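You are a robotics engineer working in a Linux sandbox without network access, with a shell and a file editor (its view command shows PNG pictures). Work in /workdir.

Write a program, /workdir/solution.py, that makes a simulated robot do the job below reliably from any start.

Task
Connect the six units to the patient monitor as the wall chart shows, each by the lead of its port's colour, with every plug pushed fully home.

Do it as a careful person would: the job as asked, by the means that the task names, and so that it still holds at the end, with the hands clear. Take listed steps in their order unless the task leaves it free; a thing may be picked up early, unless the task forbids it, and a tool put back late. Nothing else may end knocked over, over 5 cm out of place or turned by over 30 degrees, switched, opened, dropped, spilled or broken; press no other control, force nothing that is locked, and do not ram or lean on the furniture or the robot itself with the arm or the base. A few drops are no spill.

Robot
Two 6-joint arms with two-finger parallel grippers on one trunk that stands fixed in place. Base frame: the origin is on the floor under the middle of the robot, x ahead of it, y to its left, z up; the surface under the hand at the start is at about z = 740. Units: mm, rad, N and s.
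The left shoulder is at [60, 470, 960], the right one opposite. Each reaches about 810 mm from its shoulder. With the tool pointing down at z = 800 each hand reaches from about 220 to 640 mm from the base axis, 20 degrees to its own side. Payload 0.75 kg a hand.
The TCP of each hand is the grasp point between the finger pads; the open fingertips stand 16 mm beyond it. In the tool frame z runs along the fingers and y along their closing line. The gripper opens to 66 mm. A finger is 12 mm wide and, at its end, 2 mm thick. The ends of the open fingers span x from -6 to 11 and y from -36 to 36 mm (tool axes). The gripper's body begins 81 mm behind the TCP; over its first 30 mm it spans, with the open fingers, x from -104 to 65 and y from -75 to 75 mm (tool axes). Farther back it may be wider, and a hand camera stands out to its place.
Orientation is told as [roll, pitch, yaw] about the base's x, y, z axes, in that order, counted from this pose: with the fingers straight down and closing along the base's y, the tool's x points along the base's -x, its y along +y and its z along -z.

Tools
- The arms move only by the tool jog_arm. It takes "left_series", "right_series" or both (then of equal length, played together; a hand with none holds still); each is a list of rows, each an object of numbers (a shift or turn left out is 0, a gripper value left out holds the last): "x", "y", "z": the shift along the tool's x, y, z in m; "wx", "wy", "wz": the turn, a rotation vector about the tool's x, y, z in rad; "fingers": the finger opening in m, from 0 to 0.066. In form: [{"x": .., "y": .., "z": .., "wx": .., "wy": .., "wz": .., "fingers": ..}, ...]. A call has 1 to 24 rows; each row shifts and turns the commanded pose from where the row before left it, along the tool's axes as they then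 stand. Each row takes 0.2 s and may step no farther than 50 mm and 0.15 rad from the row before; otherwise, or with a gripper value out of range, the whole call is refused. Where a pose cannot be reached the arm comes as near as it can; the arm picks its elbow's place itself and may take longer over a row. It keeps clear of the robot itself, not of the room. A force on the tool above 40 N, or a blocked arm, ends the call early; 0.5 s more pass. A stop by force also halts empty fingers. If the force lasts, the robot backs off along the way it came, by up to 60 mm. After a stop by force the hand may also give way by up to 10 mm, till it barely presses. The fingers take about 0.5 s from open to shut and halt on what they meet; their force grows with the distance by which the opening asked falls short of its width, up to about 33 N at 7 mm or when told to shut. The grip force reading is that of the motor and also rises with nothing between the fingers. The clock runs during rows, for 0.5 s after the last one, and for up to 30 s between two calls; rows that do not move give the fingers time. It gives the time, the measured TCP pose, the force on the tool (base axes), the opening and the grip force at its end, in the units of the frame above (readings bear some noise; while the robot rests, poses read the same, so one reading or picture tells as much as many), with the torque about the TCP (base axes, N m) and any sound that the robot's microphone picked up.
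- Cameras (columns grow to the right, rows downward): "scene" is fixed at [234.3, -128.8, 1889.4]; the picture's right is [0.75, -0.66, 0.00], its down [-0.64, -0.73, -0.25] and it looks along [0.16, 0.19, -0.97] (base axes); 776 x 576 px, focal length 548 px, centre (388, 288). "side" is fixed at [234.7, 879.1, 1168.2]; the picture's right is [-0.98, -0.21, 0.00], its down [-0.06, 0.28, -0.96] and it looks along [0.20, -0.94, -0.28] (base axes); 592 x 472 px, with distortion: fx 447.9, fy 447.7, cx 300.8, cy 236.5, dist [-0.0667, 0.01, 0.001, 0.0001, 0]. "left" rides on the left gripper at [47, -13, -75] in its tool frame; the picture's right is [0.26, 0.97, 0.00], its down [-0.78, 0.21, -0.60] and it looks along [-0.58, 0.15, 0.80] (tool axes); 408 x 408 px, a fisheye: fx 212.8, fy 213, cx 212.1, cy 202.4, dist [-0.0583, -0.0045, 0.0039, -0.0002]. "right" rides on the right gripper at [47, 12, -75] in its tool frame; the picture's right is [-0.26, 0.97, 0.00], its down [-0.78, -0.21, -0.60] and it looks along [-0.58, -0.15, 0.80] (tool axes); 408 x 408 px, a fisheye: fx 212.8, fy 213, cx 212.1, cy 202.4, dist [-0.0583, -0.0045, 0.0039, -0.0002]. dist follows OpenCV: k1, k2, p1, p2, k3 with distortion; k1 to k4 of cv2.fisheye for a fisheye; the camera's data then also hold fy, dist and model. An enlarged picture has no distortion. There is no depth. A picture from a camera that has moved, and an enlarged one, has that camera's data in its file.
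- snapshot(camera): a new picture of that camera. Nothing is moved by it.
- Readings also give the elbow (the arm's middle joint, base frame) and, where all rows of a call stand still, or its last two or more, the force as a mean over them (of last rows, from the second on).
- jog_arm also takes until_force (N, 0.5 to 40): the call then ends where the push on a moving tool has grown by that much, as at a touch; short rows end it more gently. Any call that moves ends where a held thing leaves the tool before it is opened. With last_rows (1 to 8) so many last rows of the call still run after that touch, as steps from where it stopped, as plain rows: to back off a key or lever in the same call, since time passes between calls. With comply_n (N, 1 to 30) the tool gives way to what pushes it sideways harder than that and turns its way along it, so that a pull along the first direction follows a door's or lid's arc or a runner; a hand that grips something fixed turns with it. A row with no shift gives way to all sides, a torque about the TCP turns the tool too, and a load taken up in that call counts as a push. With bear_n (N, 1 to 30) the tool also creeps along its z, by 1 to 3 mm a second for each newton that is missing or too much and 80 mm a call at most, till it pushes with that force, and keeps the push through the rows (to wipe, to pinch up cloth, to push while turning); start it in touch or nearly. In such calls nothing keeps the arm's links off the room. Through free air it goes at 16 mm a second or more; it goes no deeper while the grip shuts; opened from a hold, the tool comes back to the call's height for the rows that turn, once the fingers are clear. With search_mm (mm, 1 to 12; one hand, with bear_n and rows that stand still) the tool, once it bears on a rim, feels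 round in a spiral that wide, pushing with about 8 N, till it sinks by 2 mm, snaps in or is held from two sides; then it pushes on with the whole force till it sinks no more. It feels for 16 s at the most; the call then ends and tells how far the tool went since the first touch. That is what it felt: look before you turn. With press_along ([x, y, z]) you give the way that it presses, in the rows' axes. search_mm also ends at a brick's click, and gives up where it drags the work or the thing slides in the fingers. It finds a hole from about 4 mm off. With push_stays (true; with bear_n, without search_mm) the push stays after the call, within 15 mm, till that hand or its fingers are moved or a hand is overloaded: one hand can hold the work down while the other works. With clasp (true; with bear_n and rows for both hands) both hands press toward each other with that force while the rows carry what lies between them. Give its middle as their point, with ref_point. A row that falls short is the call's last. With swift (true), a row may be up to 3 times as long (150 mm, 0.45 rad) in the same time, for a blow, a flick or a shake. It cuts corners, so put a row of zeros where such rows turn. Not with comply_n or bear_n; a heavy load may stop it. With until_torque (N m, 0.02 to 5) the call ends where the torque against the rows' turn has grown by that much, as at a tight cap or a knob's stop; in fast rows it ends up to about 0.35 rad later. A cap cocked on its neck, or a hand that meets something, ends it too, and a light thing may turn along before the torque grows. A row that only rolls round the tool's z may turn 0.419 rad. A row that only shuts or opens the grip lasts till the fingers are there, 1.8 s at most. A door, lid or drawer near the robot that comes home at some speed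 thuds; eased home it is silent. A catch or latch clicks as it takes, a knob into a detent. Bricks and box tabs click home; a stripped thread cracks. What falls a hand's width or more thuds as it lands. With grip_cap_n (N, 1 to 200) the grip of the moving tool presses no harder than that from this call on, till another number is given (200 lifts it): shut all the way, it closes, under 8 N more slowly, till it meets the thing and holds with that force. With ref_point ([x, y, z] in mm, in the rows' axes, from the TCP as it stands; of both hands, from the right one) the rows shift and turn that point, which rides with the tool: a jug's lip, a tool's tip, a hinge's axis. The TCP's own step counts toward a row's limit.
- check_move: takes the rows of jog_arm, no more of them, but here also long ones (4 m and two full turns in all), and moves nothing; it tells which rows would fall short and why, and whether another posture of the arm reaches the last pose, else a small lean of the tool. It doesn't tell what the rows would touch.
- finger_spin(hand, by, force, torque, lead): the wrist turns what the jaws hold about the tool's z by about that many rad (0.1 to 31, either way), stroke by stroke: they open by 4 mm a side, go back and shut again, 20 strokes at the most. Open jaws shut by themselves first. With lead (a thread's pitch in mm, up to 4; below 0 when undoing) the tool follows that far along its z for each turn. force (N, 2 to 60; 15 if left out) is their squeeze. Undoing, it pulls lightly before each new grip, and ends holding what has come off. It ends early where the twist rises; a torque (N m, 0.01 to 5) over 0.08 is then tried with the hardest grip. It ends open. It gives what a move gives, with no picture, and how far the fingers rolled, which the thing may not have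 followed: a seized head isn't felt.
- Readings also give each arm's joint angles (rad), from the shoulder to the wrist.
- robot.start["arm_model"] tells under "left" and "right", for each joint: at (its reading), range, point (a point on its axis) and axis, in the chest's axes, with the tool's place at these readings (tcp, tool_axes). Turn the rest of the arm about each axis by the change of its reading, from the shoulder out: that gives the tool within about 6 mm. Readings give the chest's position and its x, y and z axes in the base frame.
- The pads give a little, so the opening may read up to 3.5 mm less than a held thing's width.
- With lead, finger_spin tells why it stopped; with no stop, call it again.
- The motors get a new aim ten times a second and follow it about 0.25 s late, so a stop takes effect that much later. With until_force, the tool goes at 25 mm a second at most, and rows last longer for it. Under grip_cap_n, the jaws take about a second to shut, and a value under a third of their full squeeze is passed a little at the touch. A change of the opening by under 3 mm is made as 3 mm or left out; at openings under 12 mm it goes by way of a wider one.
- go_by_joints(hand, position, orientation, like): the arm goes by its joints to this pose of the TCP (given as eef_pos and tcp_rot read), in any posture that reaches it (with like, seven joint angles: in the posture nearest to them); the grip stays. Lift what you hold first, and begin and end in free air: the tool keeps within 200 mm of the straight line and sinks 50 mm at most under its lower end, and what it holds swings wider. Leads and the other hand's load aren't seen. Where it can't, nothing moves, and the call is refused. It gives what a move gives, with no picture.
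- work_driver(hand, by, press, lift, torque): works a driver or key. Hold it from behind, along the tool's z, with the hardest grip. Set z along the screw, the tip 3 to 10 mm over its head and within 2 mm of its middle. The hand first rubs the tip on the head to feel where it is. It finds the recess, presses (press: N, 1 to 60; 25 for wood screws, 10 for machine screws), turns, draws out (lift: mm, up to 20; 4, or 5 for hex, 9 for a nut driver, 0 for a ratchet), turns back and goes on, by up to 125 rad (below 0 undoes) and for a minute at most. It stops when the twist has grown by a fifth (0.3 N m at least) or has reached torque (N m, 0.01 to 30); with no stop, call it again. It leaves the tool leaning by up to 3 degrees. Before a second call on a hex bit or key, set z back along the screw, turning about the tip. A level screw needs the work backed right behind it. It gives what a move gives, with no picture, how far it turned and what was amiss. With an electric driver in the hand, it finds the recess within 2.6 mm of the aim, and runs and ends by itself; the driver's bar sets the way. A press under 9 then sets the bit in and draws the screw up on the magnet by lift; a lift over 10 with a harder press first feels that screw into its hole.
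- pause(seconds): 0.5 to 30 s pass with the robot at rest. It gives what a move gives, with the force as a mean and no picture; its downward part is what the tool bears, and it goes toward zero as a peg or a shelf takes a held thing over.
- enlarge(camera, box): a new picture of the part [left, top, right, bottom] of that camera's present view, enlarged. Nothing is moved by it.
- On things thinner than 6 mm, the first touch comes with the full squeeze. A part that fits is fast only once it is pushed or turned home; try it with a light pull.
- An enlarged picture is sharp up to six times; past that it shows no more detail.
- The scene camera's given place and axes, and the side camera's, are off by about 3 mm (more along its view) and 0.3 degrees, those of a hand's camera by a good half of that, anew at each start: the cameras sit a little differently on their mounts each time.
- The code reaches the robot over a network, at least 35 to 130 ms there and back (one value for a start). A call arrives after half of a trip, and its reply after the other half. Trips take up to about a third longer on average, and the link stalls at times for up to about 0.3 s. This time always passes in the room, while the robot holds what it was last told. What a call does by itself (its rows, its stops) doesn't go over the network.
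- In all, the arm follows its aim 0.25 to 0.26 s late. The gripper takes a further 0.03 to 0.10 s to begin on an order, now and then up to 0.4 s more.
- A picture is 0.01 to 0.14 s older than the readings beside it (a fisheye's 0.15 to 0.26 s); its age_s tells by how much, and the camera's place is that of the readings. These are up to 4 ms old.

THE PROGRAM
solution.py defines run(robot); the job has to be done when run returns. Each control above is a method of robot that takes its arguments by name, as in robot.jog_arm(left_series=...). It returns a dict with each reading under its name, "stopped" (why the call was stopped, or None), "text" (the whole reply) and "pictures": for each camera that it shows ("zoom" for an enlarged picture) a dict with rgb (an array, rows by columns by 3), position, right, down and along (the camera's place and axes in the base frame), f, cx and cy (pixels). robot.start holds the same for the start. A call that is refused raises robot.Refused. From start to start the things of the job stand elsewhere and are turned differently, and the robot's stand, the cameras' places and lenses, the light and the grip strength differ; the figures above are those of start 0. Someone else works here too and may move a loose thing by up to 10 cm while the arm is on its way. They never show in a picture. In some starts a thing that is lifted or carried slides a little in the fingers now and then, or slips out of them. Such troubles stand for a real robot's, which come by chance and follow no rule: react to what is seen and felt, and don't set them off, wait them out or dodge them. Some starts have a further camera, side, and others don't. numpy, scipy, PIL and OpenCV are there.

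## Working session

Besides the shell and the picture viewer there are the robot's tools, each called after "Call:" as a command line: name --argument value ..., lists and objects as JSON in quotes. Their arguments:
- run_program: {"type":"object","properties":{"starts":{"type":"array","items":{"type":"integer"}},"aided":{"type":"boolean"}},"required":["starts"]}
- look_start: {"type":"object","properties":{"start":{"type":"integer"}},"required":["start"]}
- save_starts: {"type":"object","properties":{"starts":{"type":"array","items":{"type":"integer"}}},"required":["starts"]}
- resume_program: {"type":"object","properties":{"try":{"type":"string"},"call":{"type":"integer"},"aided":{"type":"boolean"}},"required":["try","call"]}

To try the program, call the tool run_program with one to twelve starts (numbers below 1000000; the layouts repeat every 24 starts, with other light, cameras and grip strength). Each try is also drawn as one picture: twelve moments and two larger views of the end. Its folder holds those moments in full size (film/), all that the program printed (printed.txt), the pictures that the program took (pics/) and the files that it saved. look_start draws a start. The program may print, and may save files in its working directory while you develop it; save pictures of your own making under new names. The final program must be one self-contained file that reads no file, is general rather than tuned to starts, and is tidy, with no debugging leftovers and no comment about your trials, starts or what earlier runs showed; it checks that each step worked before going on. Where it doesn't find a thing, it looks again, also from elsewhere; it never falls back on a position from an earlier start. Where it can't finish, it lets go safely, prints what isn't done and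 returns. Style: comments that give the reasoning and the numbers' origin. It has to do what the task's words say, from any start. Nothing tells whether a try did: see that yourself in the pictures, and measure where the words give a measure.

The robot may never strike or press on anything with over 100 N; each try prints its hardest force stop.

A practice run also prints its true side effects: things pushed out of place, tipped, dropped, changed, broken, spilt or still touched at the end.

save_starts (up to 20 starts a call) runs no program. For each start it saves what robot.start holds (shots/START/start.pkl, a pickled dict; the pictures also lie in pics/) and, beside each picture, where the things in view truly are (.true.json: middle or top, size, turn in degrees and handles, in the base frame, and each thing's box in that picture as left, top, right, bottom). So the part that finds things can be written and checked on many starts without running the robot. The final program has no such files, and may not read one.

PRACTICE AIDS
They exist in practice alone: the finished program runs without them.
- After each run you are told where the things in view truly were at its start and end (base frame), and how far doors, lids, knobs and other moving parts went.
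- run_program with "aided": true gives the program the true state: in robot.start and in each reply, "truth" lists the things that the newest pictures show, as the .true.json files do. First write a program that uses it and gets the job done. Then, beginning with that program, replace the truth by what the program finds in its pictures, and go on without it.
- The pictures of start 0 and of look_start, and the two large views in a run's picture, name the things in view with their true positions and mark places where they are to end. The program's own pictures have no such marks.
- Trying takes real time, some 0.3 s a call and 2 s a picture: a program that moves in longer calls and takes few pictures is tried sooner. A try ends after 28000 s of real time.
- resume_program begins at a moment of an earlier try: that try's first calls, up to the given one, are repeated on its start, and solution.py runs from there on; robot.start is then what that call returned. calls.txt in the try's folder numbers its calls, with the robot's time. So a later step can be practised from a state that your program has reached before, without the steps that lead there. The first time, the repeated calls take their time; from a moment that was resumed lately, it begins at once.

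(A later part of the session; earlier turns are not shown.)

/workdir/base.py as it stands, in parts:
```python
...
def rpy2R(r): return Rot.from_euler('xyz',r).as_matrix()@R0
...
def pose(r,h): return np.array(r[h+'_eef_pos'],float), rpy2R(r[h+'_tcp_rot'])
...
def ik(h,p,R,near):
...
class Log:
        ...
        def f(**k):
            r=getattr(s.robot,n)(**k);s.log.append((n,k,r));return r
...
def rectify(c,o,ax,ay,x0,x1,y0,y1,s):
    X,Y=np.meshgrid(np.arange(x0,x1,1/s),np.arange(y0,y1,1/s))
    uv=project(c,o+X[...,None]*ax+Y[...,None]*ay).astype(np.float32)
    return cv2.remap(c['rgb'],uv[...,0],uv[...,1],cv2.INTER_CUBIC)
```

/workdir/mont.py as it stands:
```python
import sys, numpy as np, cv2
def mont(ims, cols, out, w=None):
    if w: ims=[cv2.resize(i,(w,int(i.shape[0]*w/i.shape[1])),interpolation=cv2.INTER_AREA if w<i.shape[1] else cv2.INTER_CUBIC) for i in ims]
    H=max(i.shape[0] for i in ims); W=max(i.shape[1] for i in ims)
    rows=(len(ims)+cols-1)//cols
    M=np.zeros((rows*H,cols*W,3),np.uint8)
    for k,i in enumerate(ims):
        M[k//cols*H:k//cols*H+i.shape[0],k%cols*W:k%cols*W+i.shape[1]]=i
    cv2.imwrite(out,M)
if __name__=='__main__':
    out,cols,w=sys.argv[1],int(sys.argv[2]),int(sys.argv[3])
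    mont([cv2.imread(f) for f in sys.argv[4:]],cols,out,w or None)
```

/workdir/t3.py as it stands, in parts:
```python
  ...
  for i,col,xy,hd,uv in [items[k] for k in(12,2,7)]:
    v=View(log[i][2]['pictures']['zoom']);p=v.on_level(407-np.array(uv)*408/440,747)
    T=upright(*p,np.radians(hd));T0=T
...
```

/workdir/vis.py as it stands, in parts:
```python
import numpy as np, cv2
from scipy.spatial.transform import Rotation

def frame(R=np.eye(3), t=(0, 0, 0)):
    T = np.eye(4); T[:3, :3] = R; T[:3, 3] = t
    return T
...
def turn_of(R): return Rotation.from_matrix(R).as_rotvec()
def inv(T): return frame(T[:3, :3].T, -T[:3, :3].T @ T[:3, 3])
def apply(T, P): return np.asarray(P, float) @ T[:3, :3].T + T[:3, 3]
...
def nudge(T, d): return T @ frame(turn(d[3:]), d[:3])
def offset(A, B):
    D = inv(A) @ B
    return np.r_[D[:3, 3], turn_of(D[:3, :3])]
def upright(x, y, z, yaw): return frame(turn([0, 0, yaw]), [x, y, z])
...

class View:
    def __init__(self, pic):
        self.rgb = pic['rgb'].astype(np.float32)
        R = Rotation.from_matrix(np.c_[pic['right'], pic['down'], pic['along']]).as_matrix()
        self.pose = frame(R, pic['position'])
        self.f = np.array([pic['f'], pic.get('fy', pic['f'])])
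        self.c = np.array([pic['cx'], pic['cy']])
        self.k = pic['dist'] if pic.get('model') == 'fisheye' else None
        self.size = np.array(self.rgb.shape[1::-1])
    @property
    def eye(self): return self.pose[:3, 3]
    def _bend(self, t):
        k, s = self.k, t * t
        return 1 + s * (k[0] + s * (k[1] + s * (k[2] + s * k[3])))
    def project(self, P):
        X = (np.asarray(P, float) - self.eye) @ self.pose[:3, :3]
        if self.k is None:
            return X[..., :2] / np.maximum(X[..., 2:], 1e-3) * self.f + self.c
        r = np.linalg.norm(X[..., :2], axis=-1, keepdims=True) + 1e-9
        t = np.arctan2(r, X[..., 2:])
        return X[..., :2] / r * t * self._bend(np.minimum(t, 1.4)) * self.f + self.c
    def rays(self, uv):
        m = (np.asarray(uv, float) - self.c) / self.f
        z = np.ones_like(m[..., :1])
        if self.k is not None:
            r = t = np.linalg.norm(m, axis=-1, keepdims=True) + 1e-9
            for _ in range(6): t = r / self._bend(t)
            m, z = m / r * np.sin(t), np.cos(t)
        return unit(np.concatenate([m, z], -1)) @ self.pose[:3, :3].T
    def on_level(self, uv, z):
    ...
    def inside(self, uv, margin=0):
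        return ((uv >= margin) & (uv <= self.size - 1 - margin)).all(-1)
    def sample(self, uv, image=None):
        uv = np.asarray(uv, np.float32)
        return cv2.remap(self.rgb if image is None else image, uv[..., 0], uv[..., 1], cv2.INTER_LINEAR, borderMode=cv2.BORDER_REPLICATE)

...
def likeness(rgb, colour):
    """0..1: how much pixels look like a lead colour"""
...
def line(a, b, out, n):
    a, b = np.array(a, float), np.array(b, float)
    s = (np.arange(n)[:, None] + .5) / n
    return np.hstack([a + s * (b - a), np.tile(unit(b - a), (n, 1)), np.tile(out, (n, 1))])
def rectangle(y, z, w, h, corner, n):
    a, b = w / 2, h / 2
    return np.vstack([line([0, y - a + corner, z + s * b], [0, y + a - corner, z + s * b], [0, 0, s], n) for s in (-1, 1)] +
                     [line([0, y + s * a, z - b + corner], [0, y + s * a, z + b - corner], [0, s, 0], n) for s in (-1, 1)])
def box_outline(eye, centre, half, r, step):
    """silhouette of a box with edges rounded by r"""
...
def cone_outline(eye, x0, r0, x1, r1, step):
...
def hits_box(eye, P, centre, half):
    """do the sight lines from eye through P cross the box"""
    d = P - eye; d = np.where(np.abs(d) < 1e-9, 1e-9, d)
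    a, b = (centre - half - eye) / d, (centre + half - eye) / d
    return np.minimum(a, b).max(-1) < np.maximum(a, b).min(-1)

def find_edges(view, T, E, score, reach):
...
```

View /workdir/v/a.png

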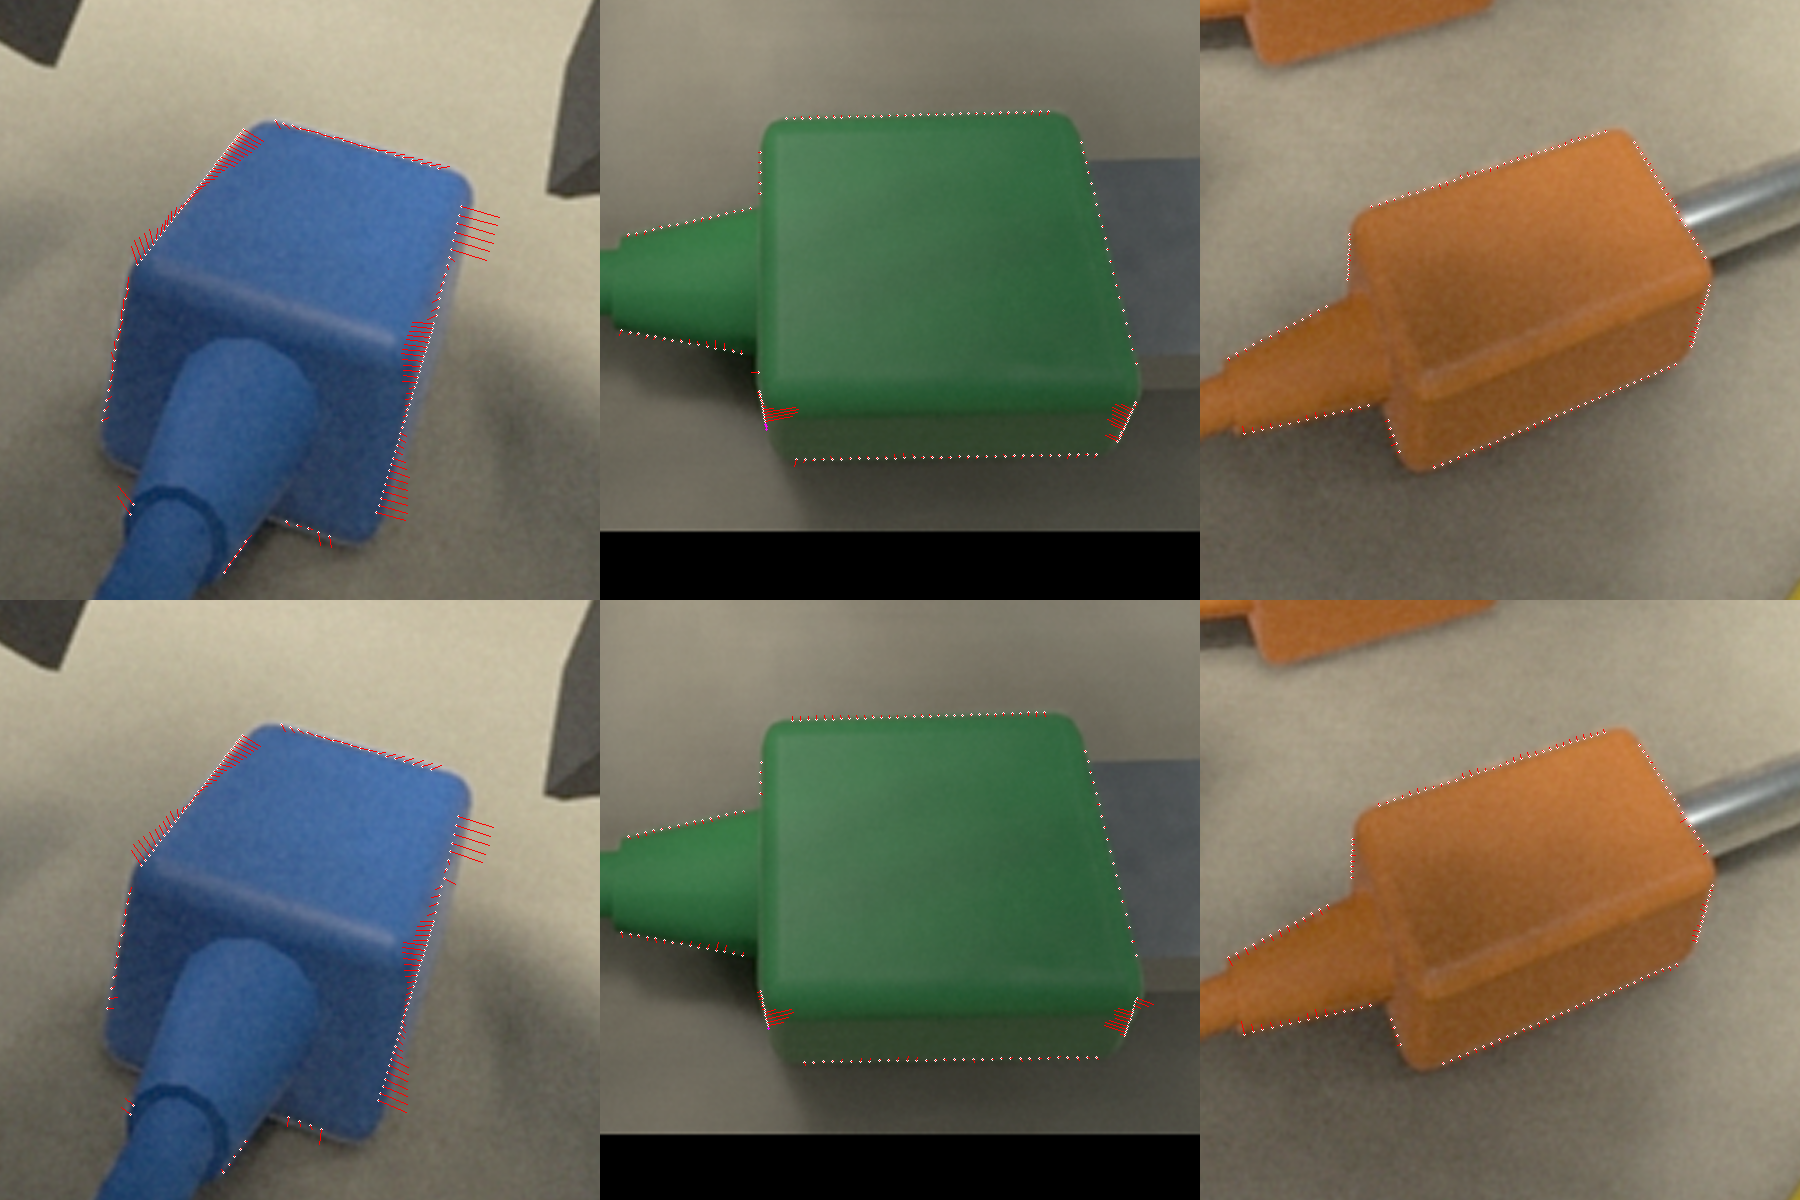

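```bash
cd /workdir
python3 - <<'E'
from base import *
np.set_printoptions(precision=1,suppress=True,linewidth=220)
rec=pickle.load(open('runs/005_start0/rec.pkl','rb'))
q0=rec[2][1]
for j in range(6):
    Q=np.array([ik('left',*pose(r,'left'),q)-q0 for h,q,r in rec[2+16*j:19+16*j]])*1000
    C=np.array([q-q0 for h,q,r in rec[2+16*j:19+16*j]])*1000
    print(j,'cmd',C[:,j]);print('  mea',Q[:,j]); print('  others std',np.diff(Q,axis=0).std(0))
P=np.array([r['left_eef_pos'] for h,q,r in rec[83:99]]);print(P-P[0])
E
cat > t4.py <<'E'
from vis import *
import base,pickle,sys
from scipy.optimize import least_squares
from mont import mont
np.set_printoptions(precision=2,suppress=True,linewidth=200)
PORTS={'yellow':90,'red':54,'blue':18,'green':-18,'black':-54,'orange':-90}
def pale(b): 
    return np.clip((.33-(b.max(-1)-b.min(-1))/(b.max(-1)+10))/.1,0,1)
def platescore(colour):
    if colour=='black':
        return lambda a,b: np.clip(np.log((b.mean(-1)+8)/(a.mean(-1)+8))/.5,0,1)*pale(b)
    return lambda a,b: np.clip(likeness(a,colour)-likeness(b,colour),0,1)*pale(b)*(b.mean(-1)>a.min(-1))
def fit(v,T,parts,mm,sig,dims=False):
    T0=T;d=np.linalg.norm(T[:3,3]-v.eye);px=v.f[0]/d;X=np.zeros(3)
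    for reach in [max(3,m*px) for m in mm]:
        F=[find_edges(v,T,E,s,reach) for E,s in parts];E=np.vstack([p[0] for p in parts])
        q,n,ok=[np.concatenate(x) for x in zip(*F)]
        def res(x):
            T1=nudge(T,x[:6]);P=E[:,:3]
            if dims: P=P+E[:,6:]*[0,x[6],x[7]]
            return np.r_[((v.project(apply(T1,P))-q)*n).sum(1)[ok],offset(T0,T1)/sig,x[6:]]
        o=least_squares(res,np.zeros(8),loss='cauchy',f_scale=max(.5,reach/6));T=nudge(T,o.x[:6])
    return T,ok,o,E
def coarse(v,T,cols):
    # picture shift that puts the plates on their colours
    S=0
    for c,y in cols.items():
        if c=='black': continue
        m=cv2.blur(likeness(v.rgb,c),(5,5));g=np.array([[0,y+a,b] for a in(-11,11) for b in(-9,9)]);g2=np.array([[0,y+a,b] for a in(-18,0,18) for b in(-17,17)])
        sh=np.stack(np.meshgrid(np.arange(-90,91,2),np.arange(-90,91,2)),-1)
        for uv in v.project(apply(T,g)): S=S+v.sample(sh+uv,m)*v.inside(sh+uv)
        for uv in v.project(apply(T,g2)): S=S-.6*v.sample(sh+uv,m)*v.inside(sh+uv)
    b=sh.reshape(-1,2)[cv2.blur(S,(3,3)).argmax()];c=v.c
    R=Rotation.align_vectors([v.rays(c+b)],[v.rays(c)])[0].as_matrix()
    return frame(R,v.eye-R@v.eye)@T
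if __name__=='__main__':
  log=pickle.load(open('runs/006_start0/log.pkl','rb'));ims=[]
  I=[i for i,(n,k,r) in enumerate(log) if k.get('camera')=='left' and n=='enlarge']
  U=[('red',559,423,-15),('blue',572,319,-9),('yellow',559.5,223.5,-10)]
  for k,i in enumerate(I):
    v=View(log[i][2]['pictures']['zoom'])
    if k<3: c,x,y,yaw=U[k];cols={c:0};cr=1
    else: x,y,yaw=543.3,35,-10.1;cols=PORTS;cr=4.5
    T0=upright(x,y,780,np.radians(yaw));T=coarse(v,T0,cols)
    parts=[(rectangle(y,0,30,26,cr,20),platescore(c)) for c,y in cols.items()]
    T,ok,o,E=fit(v,T,parts,(4,2.5,1.5,1,.5,.5),np.array([10,10,10,.1,.1,.1]),True)
    print(i,ok.sum(),np.percentile(np.abs(o.fun),80).round(2),o.x[6:],T[:3,3]-T0[:3,3],np.degrees(turn_of(T[:3,:3]@T0[:3,:3].T)))
    T,ok,o,E=fit(v,T,parts,(.5,.5),np.array([10,10,10,.1,.1,.1]))
    print(i,ok.sum(),np.percentile(np.abs(o.fun),80).round(2),o.x[6:],T[:3,3]-T0[:3,3],np.degrees(turn_of(T[:3,:3]@T0[:3,:3].T)))
    im=base.rectify(log[i][2]['pictures']['zoom'],T[:3,3],-T[:3,1],-T[:3,2],*((-40,40,-65,45) if k<3 else (-120,40,-65,45)),6)[:,:,::-1].copy()
    x0=-40 if k<3 else -120
    for a in range(-200,200,10):
        cv2.putText(im,str(a),((a-x0)*6,18),0,.3,(0,0,255));cv2.line(im,((a-x0)*6,0),((a-x0)*6,8),(0,0,255));cv2.putText(im,str(a),(10,(a+65)*6),0,.3,(0,0,255));cv2.line(im,(0,(a+65)*6),(8,(a+65)*6),(0,0,255))
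    ims.append(im)
  cv2.imwrite('v/a.png',np.hstack([ims[0],ims[1],ims[4]]))
E
python3 t4.py
```

```text
0 cmd [  0.  30.  25.  20.  15.  10.   5.   0.  -5. -10. -15. -20. -25. -30. -20. -10.   0.]
  mea [  1.1  27.7  27.5  20.2  20.   13.2   8.1   1.   -2.6  -9.2 -14.1 -15.9 -23.5 -29.5 -23.6 -11.5  -2.7]
  others std [9.1 0.7 1.3 3.8 1.9 2.8]
1 cmd [  0.  30.  25.  20.  15.  10.   5.   0.  -5. -10. -15. -20. -25. -30. -20. -10.   0.]
  mea [-2.6 26.4 26.3 26.4 26.8 26.  26.1 21.7 18.1  9.   5.3 -2.3 -3.9 -6.5 -6.8 -6.5 -4.4]
  others std [0.6 8.1 1.3 4.  2.6 5.9]
2 cmd [  0.  30.  25.  20.  15.  10.   5.   0.  -5. -10. -15. -20. -25. -30. -20. -10.   0.]
  mea [ -0.7  22.7  24.5  21.8  18.2  13.9  10.1   7.8  -5.   -9.5  -9.1 -18.6 -23.4 -29.3 -28.1 -21.2 -11.1]
  others std [0.5 0.6 8.2 3.2 2.  4.5]
3 cmd [  0.  30.  25.  20.  15.  10.   5.   0.  -5. -10. -15. -20. -25. -30. -20. -10.   0.]
  mea [ -2.1  25.9  26.6  25.7  20.    9.7   9.7  -2.4  -2.1  -6.4  -5.6 -14.3 -28.6 -28.6 -23.4 -24.   -2. ]
  others std [ 0.4  0.4  1.5 10.8  2.5  3.1]
4 cmd [  0.  30.  25.  20.  15.  10.   5.   0.  -5. -10. -15. -20. -25. -30. -20. -10.   0.]
  mea [  5.6  32.3  31.8  24.6  27.3  20.    9.6   9.6   4.9  -1.1  -5.9  -7.1 -15.6 -20.4 -19.9  -7.    0.2]
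  others std [0.5 0.7 1.3 2.6 9.1 3.4]
5 cmd [  0.  30.  25.  20.  15.  10.   5.   0.  -5. -10. -15. -20. -25. -30. -20. -10.   0.]
  mea [  0.8  27.3  27.1  27.1  29.3  29.1  12.2  12.2  -3.7 -12.2 -14.9 -12.6 -30.9 -30.9 -15.4  -3.   -3.6]
  others std [ 0.3  0.4  0.9  4.8  3.  11.3]
[[ 0.   0.   0. ]
 [ 0.   0.1  0. ]
 [ 0.   0.1  0. ]
 [-0.7  0.4 -0.4]
 [-0.7  0.5 -0.4]
 [-0.6  0.4 -0.3]
 [-0.6  0.4 -0.3]
 [ 0.  -0.7  0. ]
 [ 0.3  0.3  0.2]
 [ 0.2  0.3  0. ]
 [ 0.1  0.4 -0.1]
 [ 0.3  0.1  0.2]
 [ 0.3  0.1  0.2]
 [-0.1  0.2 -0.2]
 [-0.6  0.4 -0.7]
 [ 0.3  0.1  0.4]]
20 80 0.07 [0.2 0.2] [-1.43 -5.66  6.86] [ 2.3  -2.15 -2.04]
20 80 0.08 [0. 0.] [-4.26 -5.71  7.54] [ 2.3  -1.93 -2.15]
23 80 0.08 [0.17 0.26] [-1.85 -2.62  6.4 ] [ 2.9 -2.6 -1.7]
23 80 0.09 [0. 0.] [-4.77 -2.58  7.09] [ 2.86 -1.6  -2.66]
26 80 0.09 [0.21 0.21] [-2.43  0.69  4.56] [ 3.18 -2.05 -2.52]
26 80 0.08 [0. 0.] [-5.5   0.61  5.39] [ 3.18 -1.87 -2.84]
29 224 0.08 [ 0.02 -0.02] [-7.86  2.56 -0.45] [ 3.4  -1.23 -1.17]
29 224 0.08 [0. 0.] [-7.77  2.55 -0.49] [ 3.38 -1.46 -1.12]
32 306 0.1 [0.03 0.  ] [-7.07  3.39  2.66] [ 3.53 -1.09 -0.71]
32 306 0.12 [0. 0.] [-7.03  3.39  2.65] [ 3.55 -1.   -0.7 ]
```

View /workdir/v/a.png

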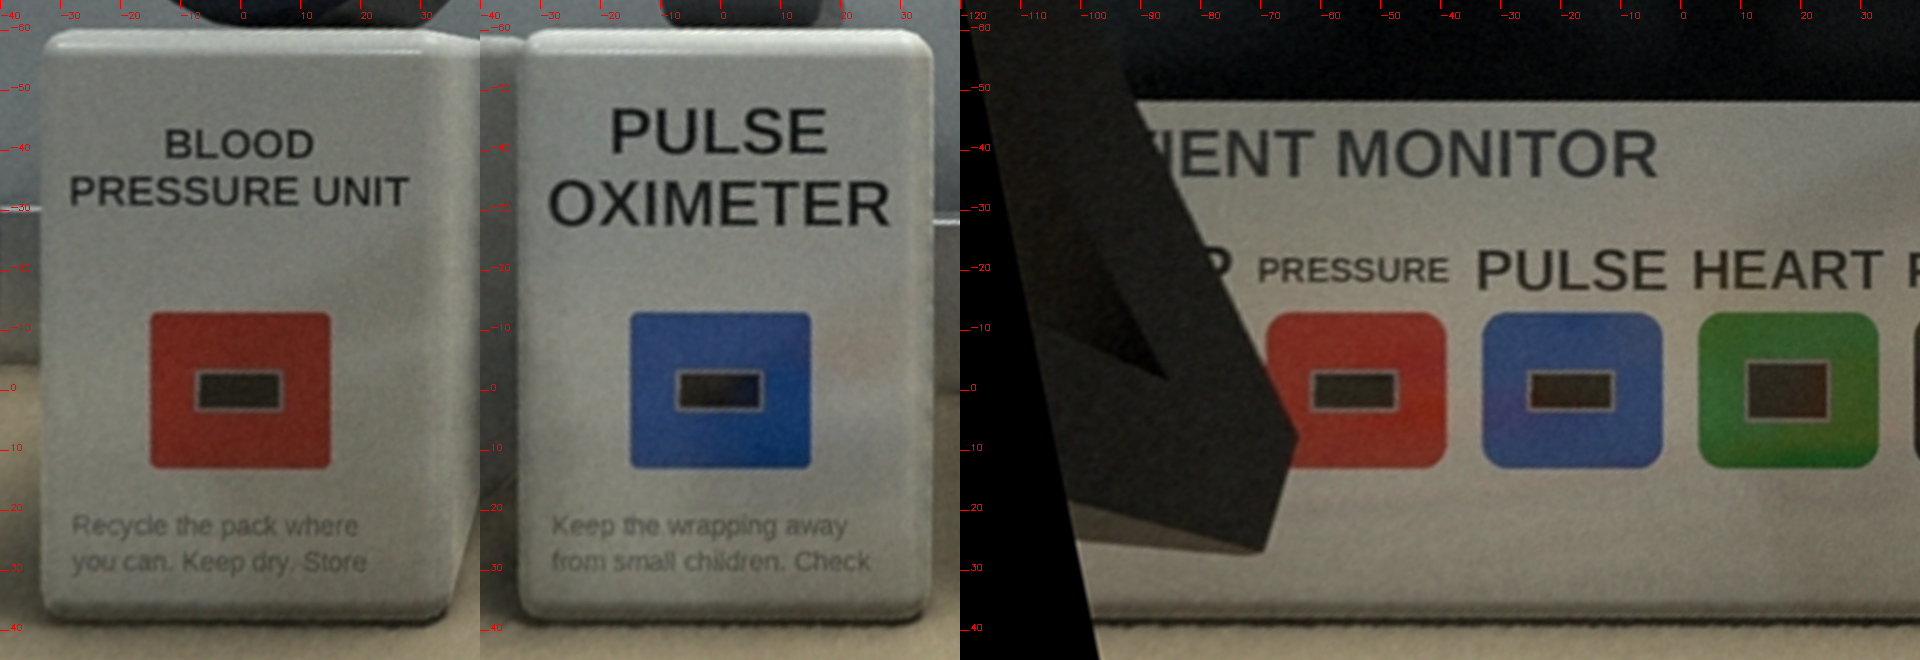

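```bash
cd /workdir
python3 - <<'E'
s=open('vis.py').read()
s=s.replace("from scipy.spatial.transform import Rotation","from scipy.spatial.transform import Rotation\nfrom scipy.spatial import ConvexHull")
s=s.replace("""    def __init__(self, pic):
""","""    def __init__(self, pic, mount=None, opening=66):
        self.mount, self.opening = mount, opening
""")
s=s.replace("""    def sample(self""","""    @property
    def tool(self): return self.pose @ inv(self.mount)
    def fingers(self, uv, margin=1.5):
        d = self.rays(uv) @ self.tool[:3, :3]
        hit = np.zeros(d.shape[:-1], bool)
        for side in (-1, 1):
            o, e = self.mount[:3, 3] * [1, side, 1] - [0, self.opening / 2, 0], d * [1, side, 1]
            for planes in FINGER_HULLS:
                gap, rate = planes[:, :3] @ o + planes[:, 3] - margin, e @ planes[:, :3].T
                t = -gap / np.where(np.abs(rate) < 1e-9, 1e-9, rate)
                hit |= np.where(rate < 0, t, 0).max(-1) < np.where(rate > 0, t, 1e9).min(-1)
        return hit
    def sample(self""")
s=s.replace("class View:","""FINGER = [np.array([[0, 0, 15], [10, 0, 15.5], [0, 2, 15], [10, 2, 15.5], [-21, 6, -54], [20, 5.5, -37], [23, 20, -38], [-15, 20, -54], [20, 7, -60]]),
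          np.array([[x, y, z] for y in (6.5, 34) for x, z in ((20, -37), (28, -43), (32, -54), (28, -81), (-20, -81), (-20, -56))])]
FINGER_HULLS = [ConvexHull(p).equations for p in FINGER]
class View:""")
s+='''
def pale(rgb):
    return np.clip((.35 - (rgb.max(-1) - rgb.min(-1)) / (rgb.max(-1) + 10)) / .1, 0, 1)
def darker(a, b):
    return np.clip(np.log((b.mean(-1) + 8) / (a.mean(-1) + 8)) / .45, 0, 1)
def plug_edge(colour):
    if colour == 'black':
        return lambda a, b: darker(a, b) * pale(a) * (a.mean(-1) < 110)
    return lambda a, b: np.clip(likeness(a, colour) - likeness(b, colour), 0, 1)
def plate_edge(colour):
    if colour == 'black':
        return lambda a, b: darker(a, b) * pale(b)
    return lambda a, b: np.clip(likeness(a, colour) - likeness(b, colour), 0, 1) * pale(b) * (b.mean(-1) > a.min(-1))
BODY = np.array([14., 9, 7])
def plug_parts(colour, step=.7):
    def parts(eye):
        B = box_outline(eye, np.zeros(3), BODY, 2., step)
        B = B[~hits_box(eye, B[:, :3], np.array([-22., 0, 0]), np.array([8, 3.8, 3.8]))]
        C = cone_outline(eye, -14, 4.5, -26, 2.8, step)
        C = C[~hits_box(eye, C[:, :3], np.zeros(3), BODY + .3)]
        return [(np.vstack([B, C]), plug_edge(colour))]
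    return parts

class Fit: pass
def fit(views, T, parts, reaches, sigma, prior=None, hide=None, noise=1.0):
    prior = T if prior is None else prior
    weight = 1 / np.asarray(sigma, float)
    for reach in reaches:
        found = []
        for v in views:
            eye = apply(inv(T), v.eye)
            groups = parts(eye)
            px = max(2.5, reach * v.f[0] / np.linalg.norm(v.eye - apply(T, groups[0][0][0, :3])))
            q, n, ok = (np.concatenate(x) for x in zip(*[find_edges(v, T, E, s, px) for E, s in groups]))
            P = np.vstack([E[:, :3] for E, _ in groups])
            uv = v.project(apply(T, P))
            seen = v.inside(uv, 3)
            if hide: seen &= ~hide(v, uv) & ~hide(v, q)
            found.append((v, P, q, n, ok & seen, seen, max(.6, px / 5)))
        for _ in range(6):
            e = offset(prior, T)
            H, g = np.diag(weight ** 2), weight ** 2 * e
            misses = []
            for v, P, q, n, ok, seen, scale in found:
                at = [v.project(apply(nudge(T, d), P[ok])) for d in np.vstack([np.zeros(6), np.eye(6) * 1e-4])]
                r = ((at[0] - q[ok]) * n[ok]).sum(1)
                J = np.stack([((a - at[0]) * n[ok]).sum(1) / 1e-4 for a in at[1:]], 1)
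                w = 1 / (1 + (r / scale) ** 2) / (noise * scale / .6) ** 2
                H, g = H + (J.T * w) @ J, g + (J.T * w) @ r
                misses.append(np.abs(r))
            T = nudge(T, -np.linalg.solve(H, g))
    f = Fit(); misses = np.concatenate(misses)
    f.pose, f.hits, f.seen = T, int((misses < 1.2).sum()), int(sum(x[5].sum() for x in found))
    f.share = f.hits / max(f.seen, 1); f.sigma = np.sqrt(np.diag(np.linalg.inv(H))); f.found = found
    return f
'''
open('vis.py','w').write(s)
E
cat > dbg.py <<'E'
from vis import *
def overlay(f,k=0,size=600,whole=False,mask=False):
    v,P,q,n,ok,seen,_=f.found[k];uv=v.project(apply(f.pose,P))
    if whole or not seen.any(): c=v.size/2;w=v.size[0]/2
    else: c=(uv[seen].min(0)+uv[seen].max(0))/2;w=np.abs(uv[seen]-c).max()+14
    s=size/2/w;M=np.array([[-s,0,size/2+s*c[0]],[0,-s,size/2+s*c[1]]])
    src=(255*(v.rgb[:,:,::-1]/255)**.7).astype(np.uint8)
    if mask:
        m=v.fingers(np.stack(np.meshgrid(np.arange(408),np.arange(408)),-1),0).astype(np.uint8);src[cv2.morphologyEx(m,cv2.MORPH_GRADIENT,np.ones((2,2)))>0]=(0,255,255)
    im=cv2.warpAffine(src,M,(size,size),flags=cv2.INTER_CUBIC)
    for u,o,sn,qq,nn in zip(uv,ok,seen,q,n):
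        a=M@np.r_[u,1];b=M@np.r_[u+nn*((qq-u)@nn),1]
        if np.abs(a).max()>5000: continue
        cv2.circle(im,tuple(np.round(a).astype(int)),1,(255,255,255) if o else (255,0,255) if sn else (90,90,0),-1)
        if o: cv2.line(im,tuple(np.round(a).astype(int)),tuple(np.round(a+3*(b-a)).astype(int)),(0,0,255))
    return im
def eul(T): return np.r_[T[:3,3],np.degrees(Rotation.from_matrix(T[:3,:3]).as_euler('xyz'))]
E
cat > t5.py <<'E'
from dbg import *
import base,pickle
from mont import mont
np.set_printoptions(precision=2,suppress=True,linewidth=200)
log=pickle.load(open('runs/008_start0/log.pkl','rb'));st=log[0][2]
ims=[]
G=frame(base.rpy2R([0,-np.pi/4,0]).T)
for h,col,I,z in(('left','blue',(11,17,20,23),-17),('right','black',(33,38,41,44),-13)):
    p,R=base.pose(st,h);mount=inv(frame(R,p))@View(st['pictures'][h]).pose
    for i in I:
        v=View(log[i][2]['pictures']['zoom'],mount,17)
        T0=v.tool@G@frame(t=[5,0,z])
        f=fit([v],T0,plug_parts(col),(3,2,1.3,.8,.5,.4),[3,3,3,.03,.06,.03])
        print(i,f.hits,f.seen,eul(inv(v.tool@G)@f.pose),f.sigma*[1,1,1,57,57,57],apply(inv(v.tool@G)@f.pose,[23,0,0]))
        ims.append(overlay(f,size=480,mask=True))
mont(ims,4,'v/a.png')
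E
python3 t5.py
```

```text
11 101 121 [  8.95  -1.52 -14.86  -0.1    0.88   0.27] [0.34 0.07 0.11 0.57 0.34 0.27] [ 31.95  -1.41 -15.21]
17 97 121 [  9.73  -1.21 -15.13  -0.1   -0.13   0.51] [0.32 0.06 0.12 0.57 0.38 0.26] [ 32.73  -1.01 -15.08]
20 97 121 [  9.37  -1.33 -14.97   0.89   0.6    0.74] [0.32 0.07 0.12 0.61 0.36 0.26] [ 32.37  -1.03 -15.22]
23 86 121 [  9.82  -1.3  -15.     0.11  -0.22   0.47] [0.37 0.08 0.15 0.84 0.73 0.32] [ 32.82  -1.11 -14.91]
33 71 123 [ 14.86  -0.24 -14.38  -0.1   -4.72  -0.89] [0.56 0.1  0.29 0.92 0.77 0.33] [ 37.78  -0.6  -12.49]
38 31 123 [  9.79  -0.06 -13.11   0.13  -0.47   1.16] [0.64 0.11 0.28 0.98 0.59 0.62] [ 32.79   0.41 -12.92]
41 42 126 [  5.09   0.18 -12.79   0.42  -4.33   2.17] [0.53 0.11 0.26 0.94 0.66 0.37] [ 28.01   1.04 -11.06]
44 41 122 [  6.85   0.27 -11.98  -0.1    1.59   0.95] [0.51 0.1  0.19 1.05 0.55 0.42] [ 29.83   0.65 -12.62]
```

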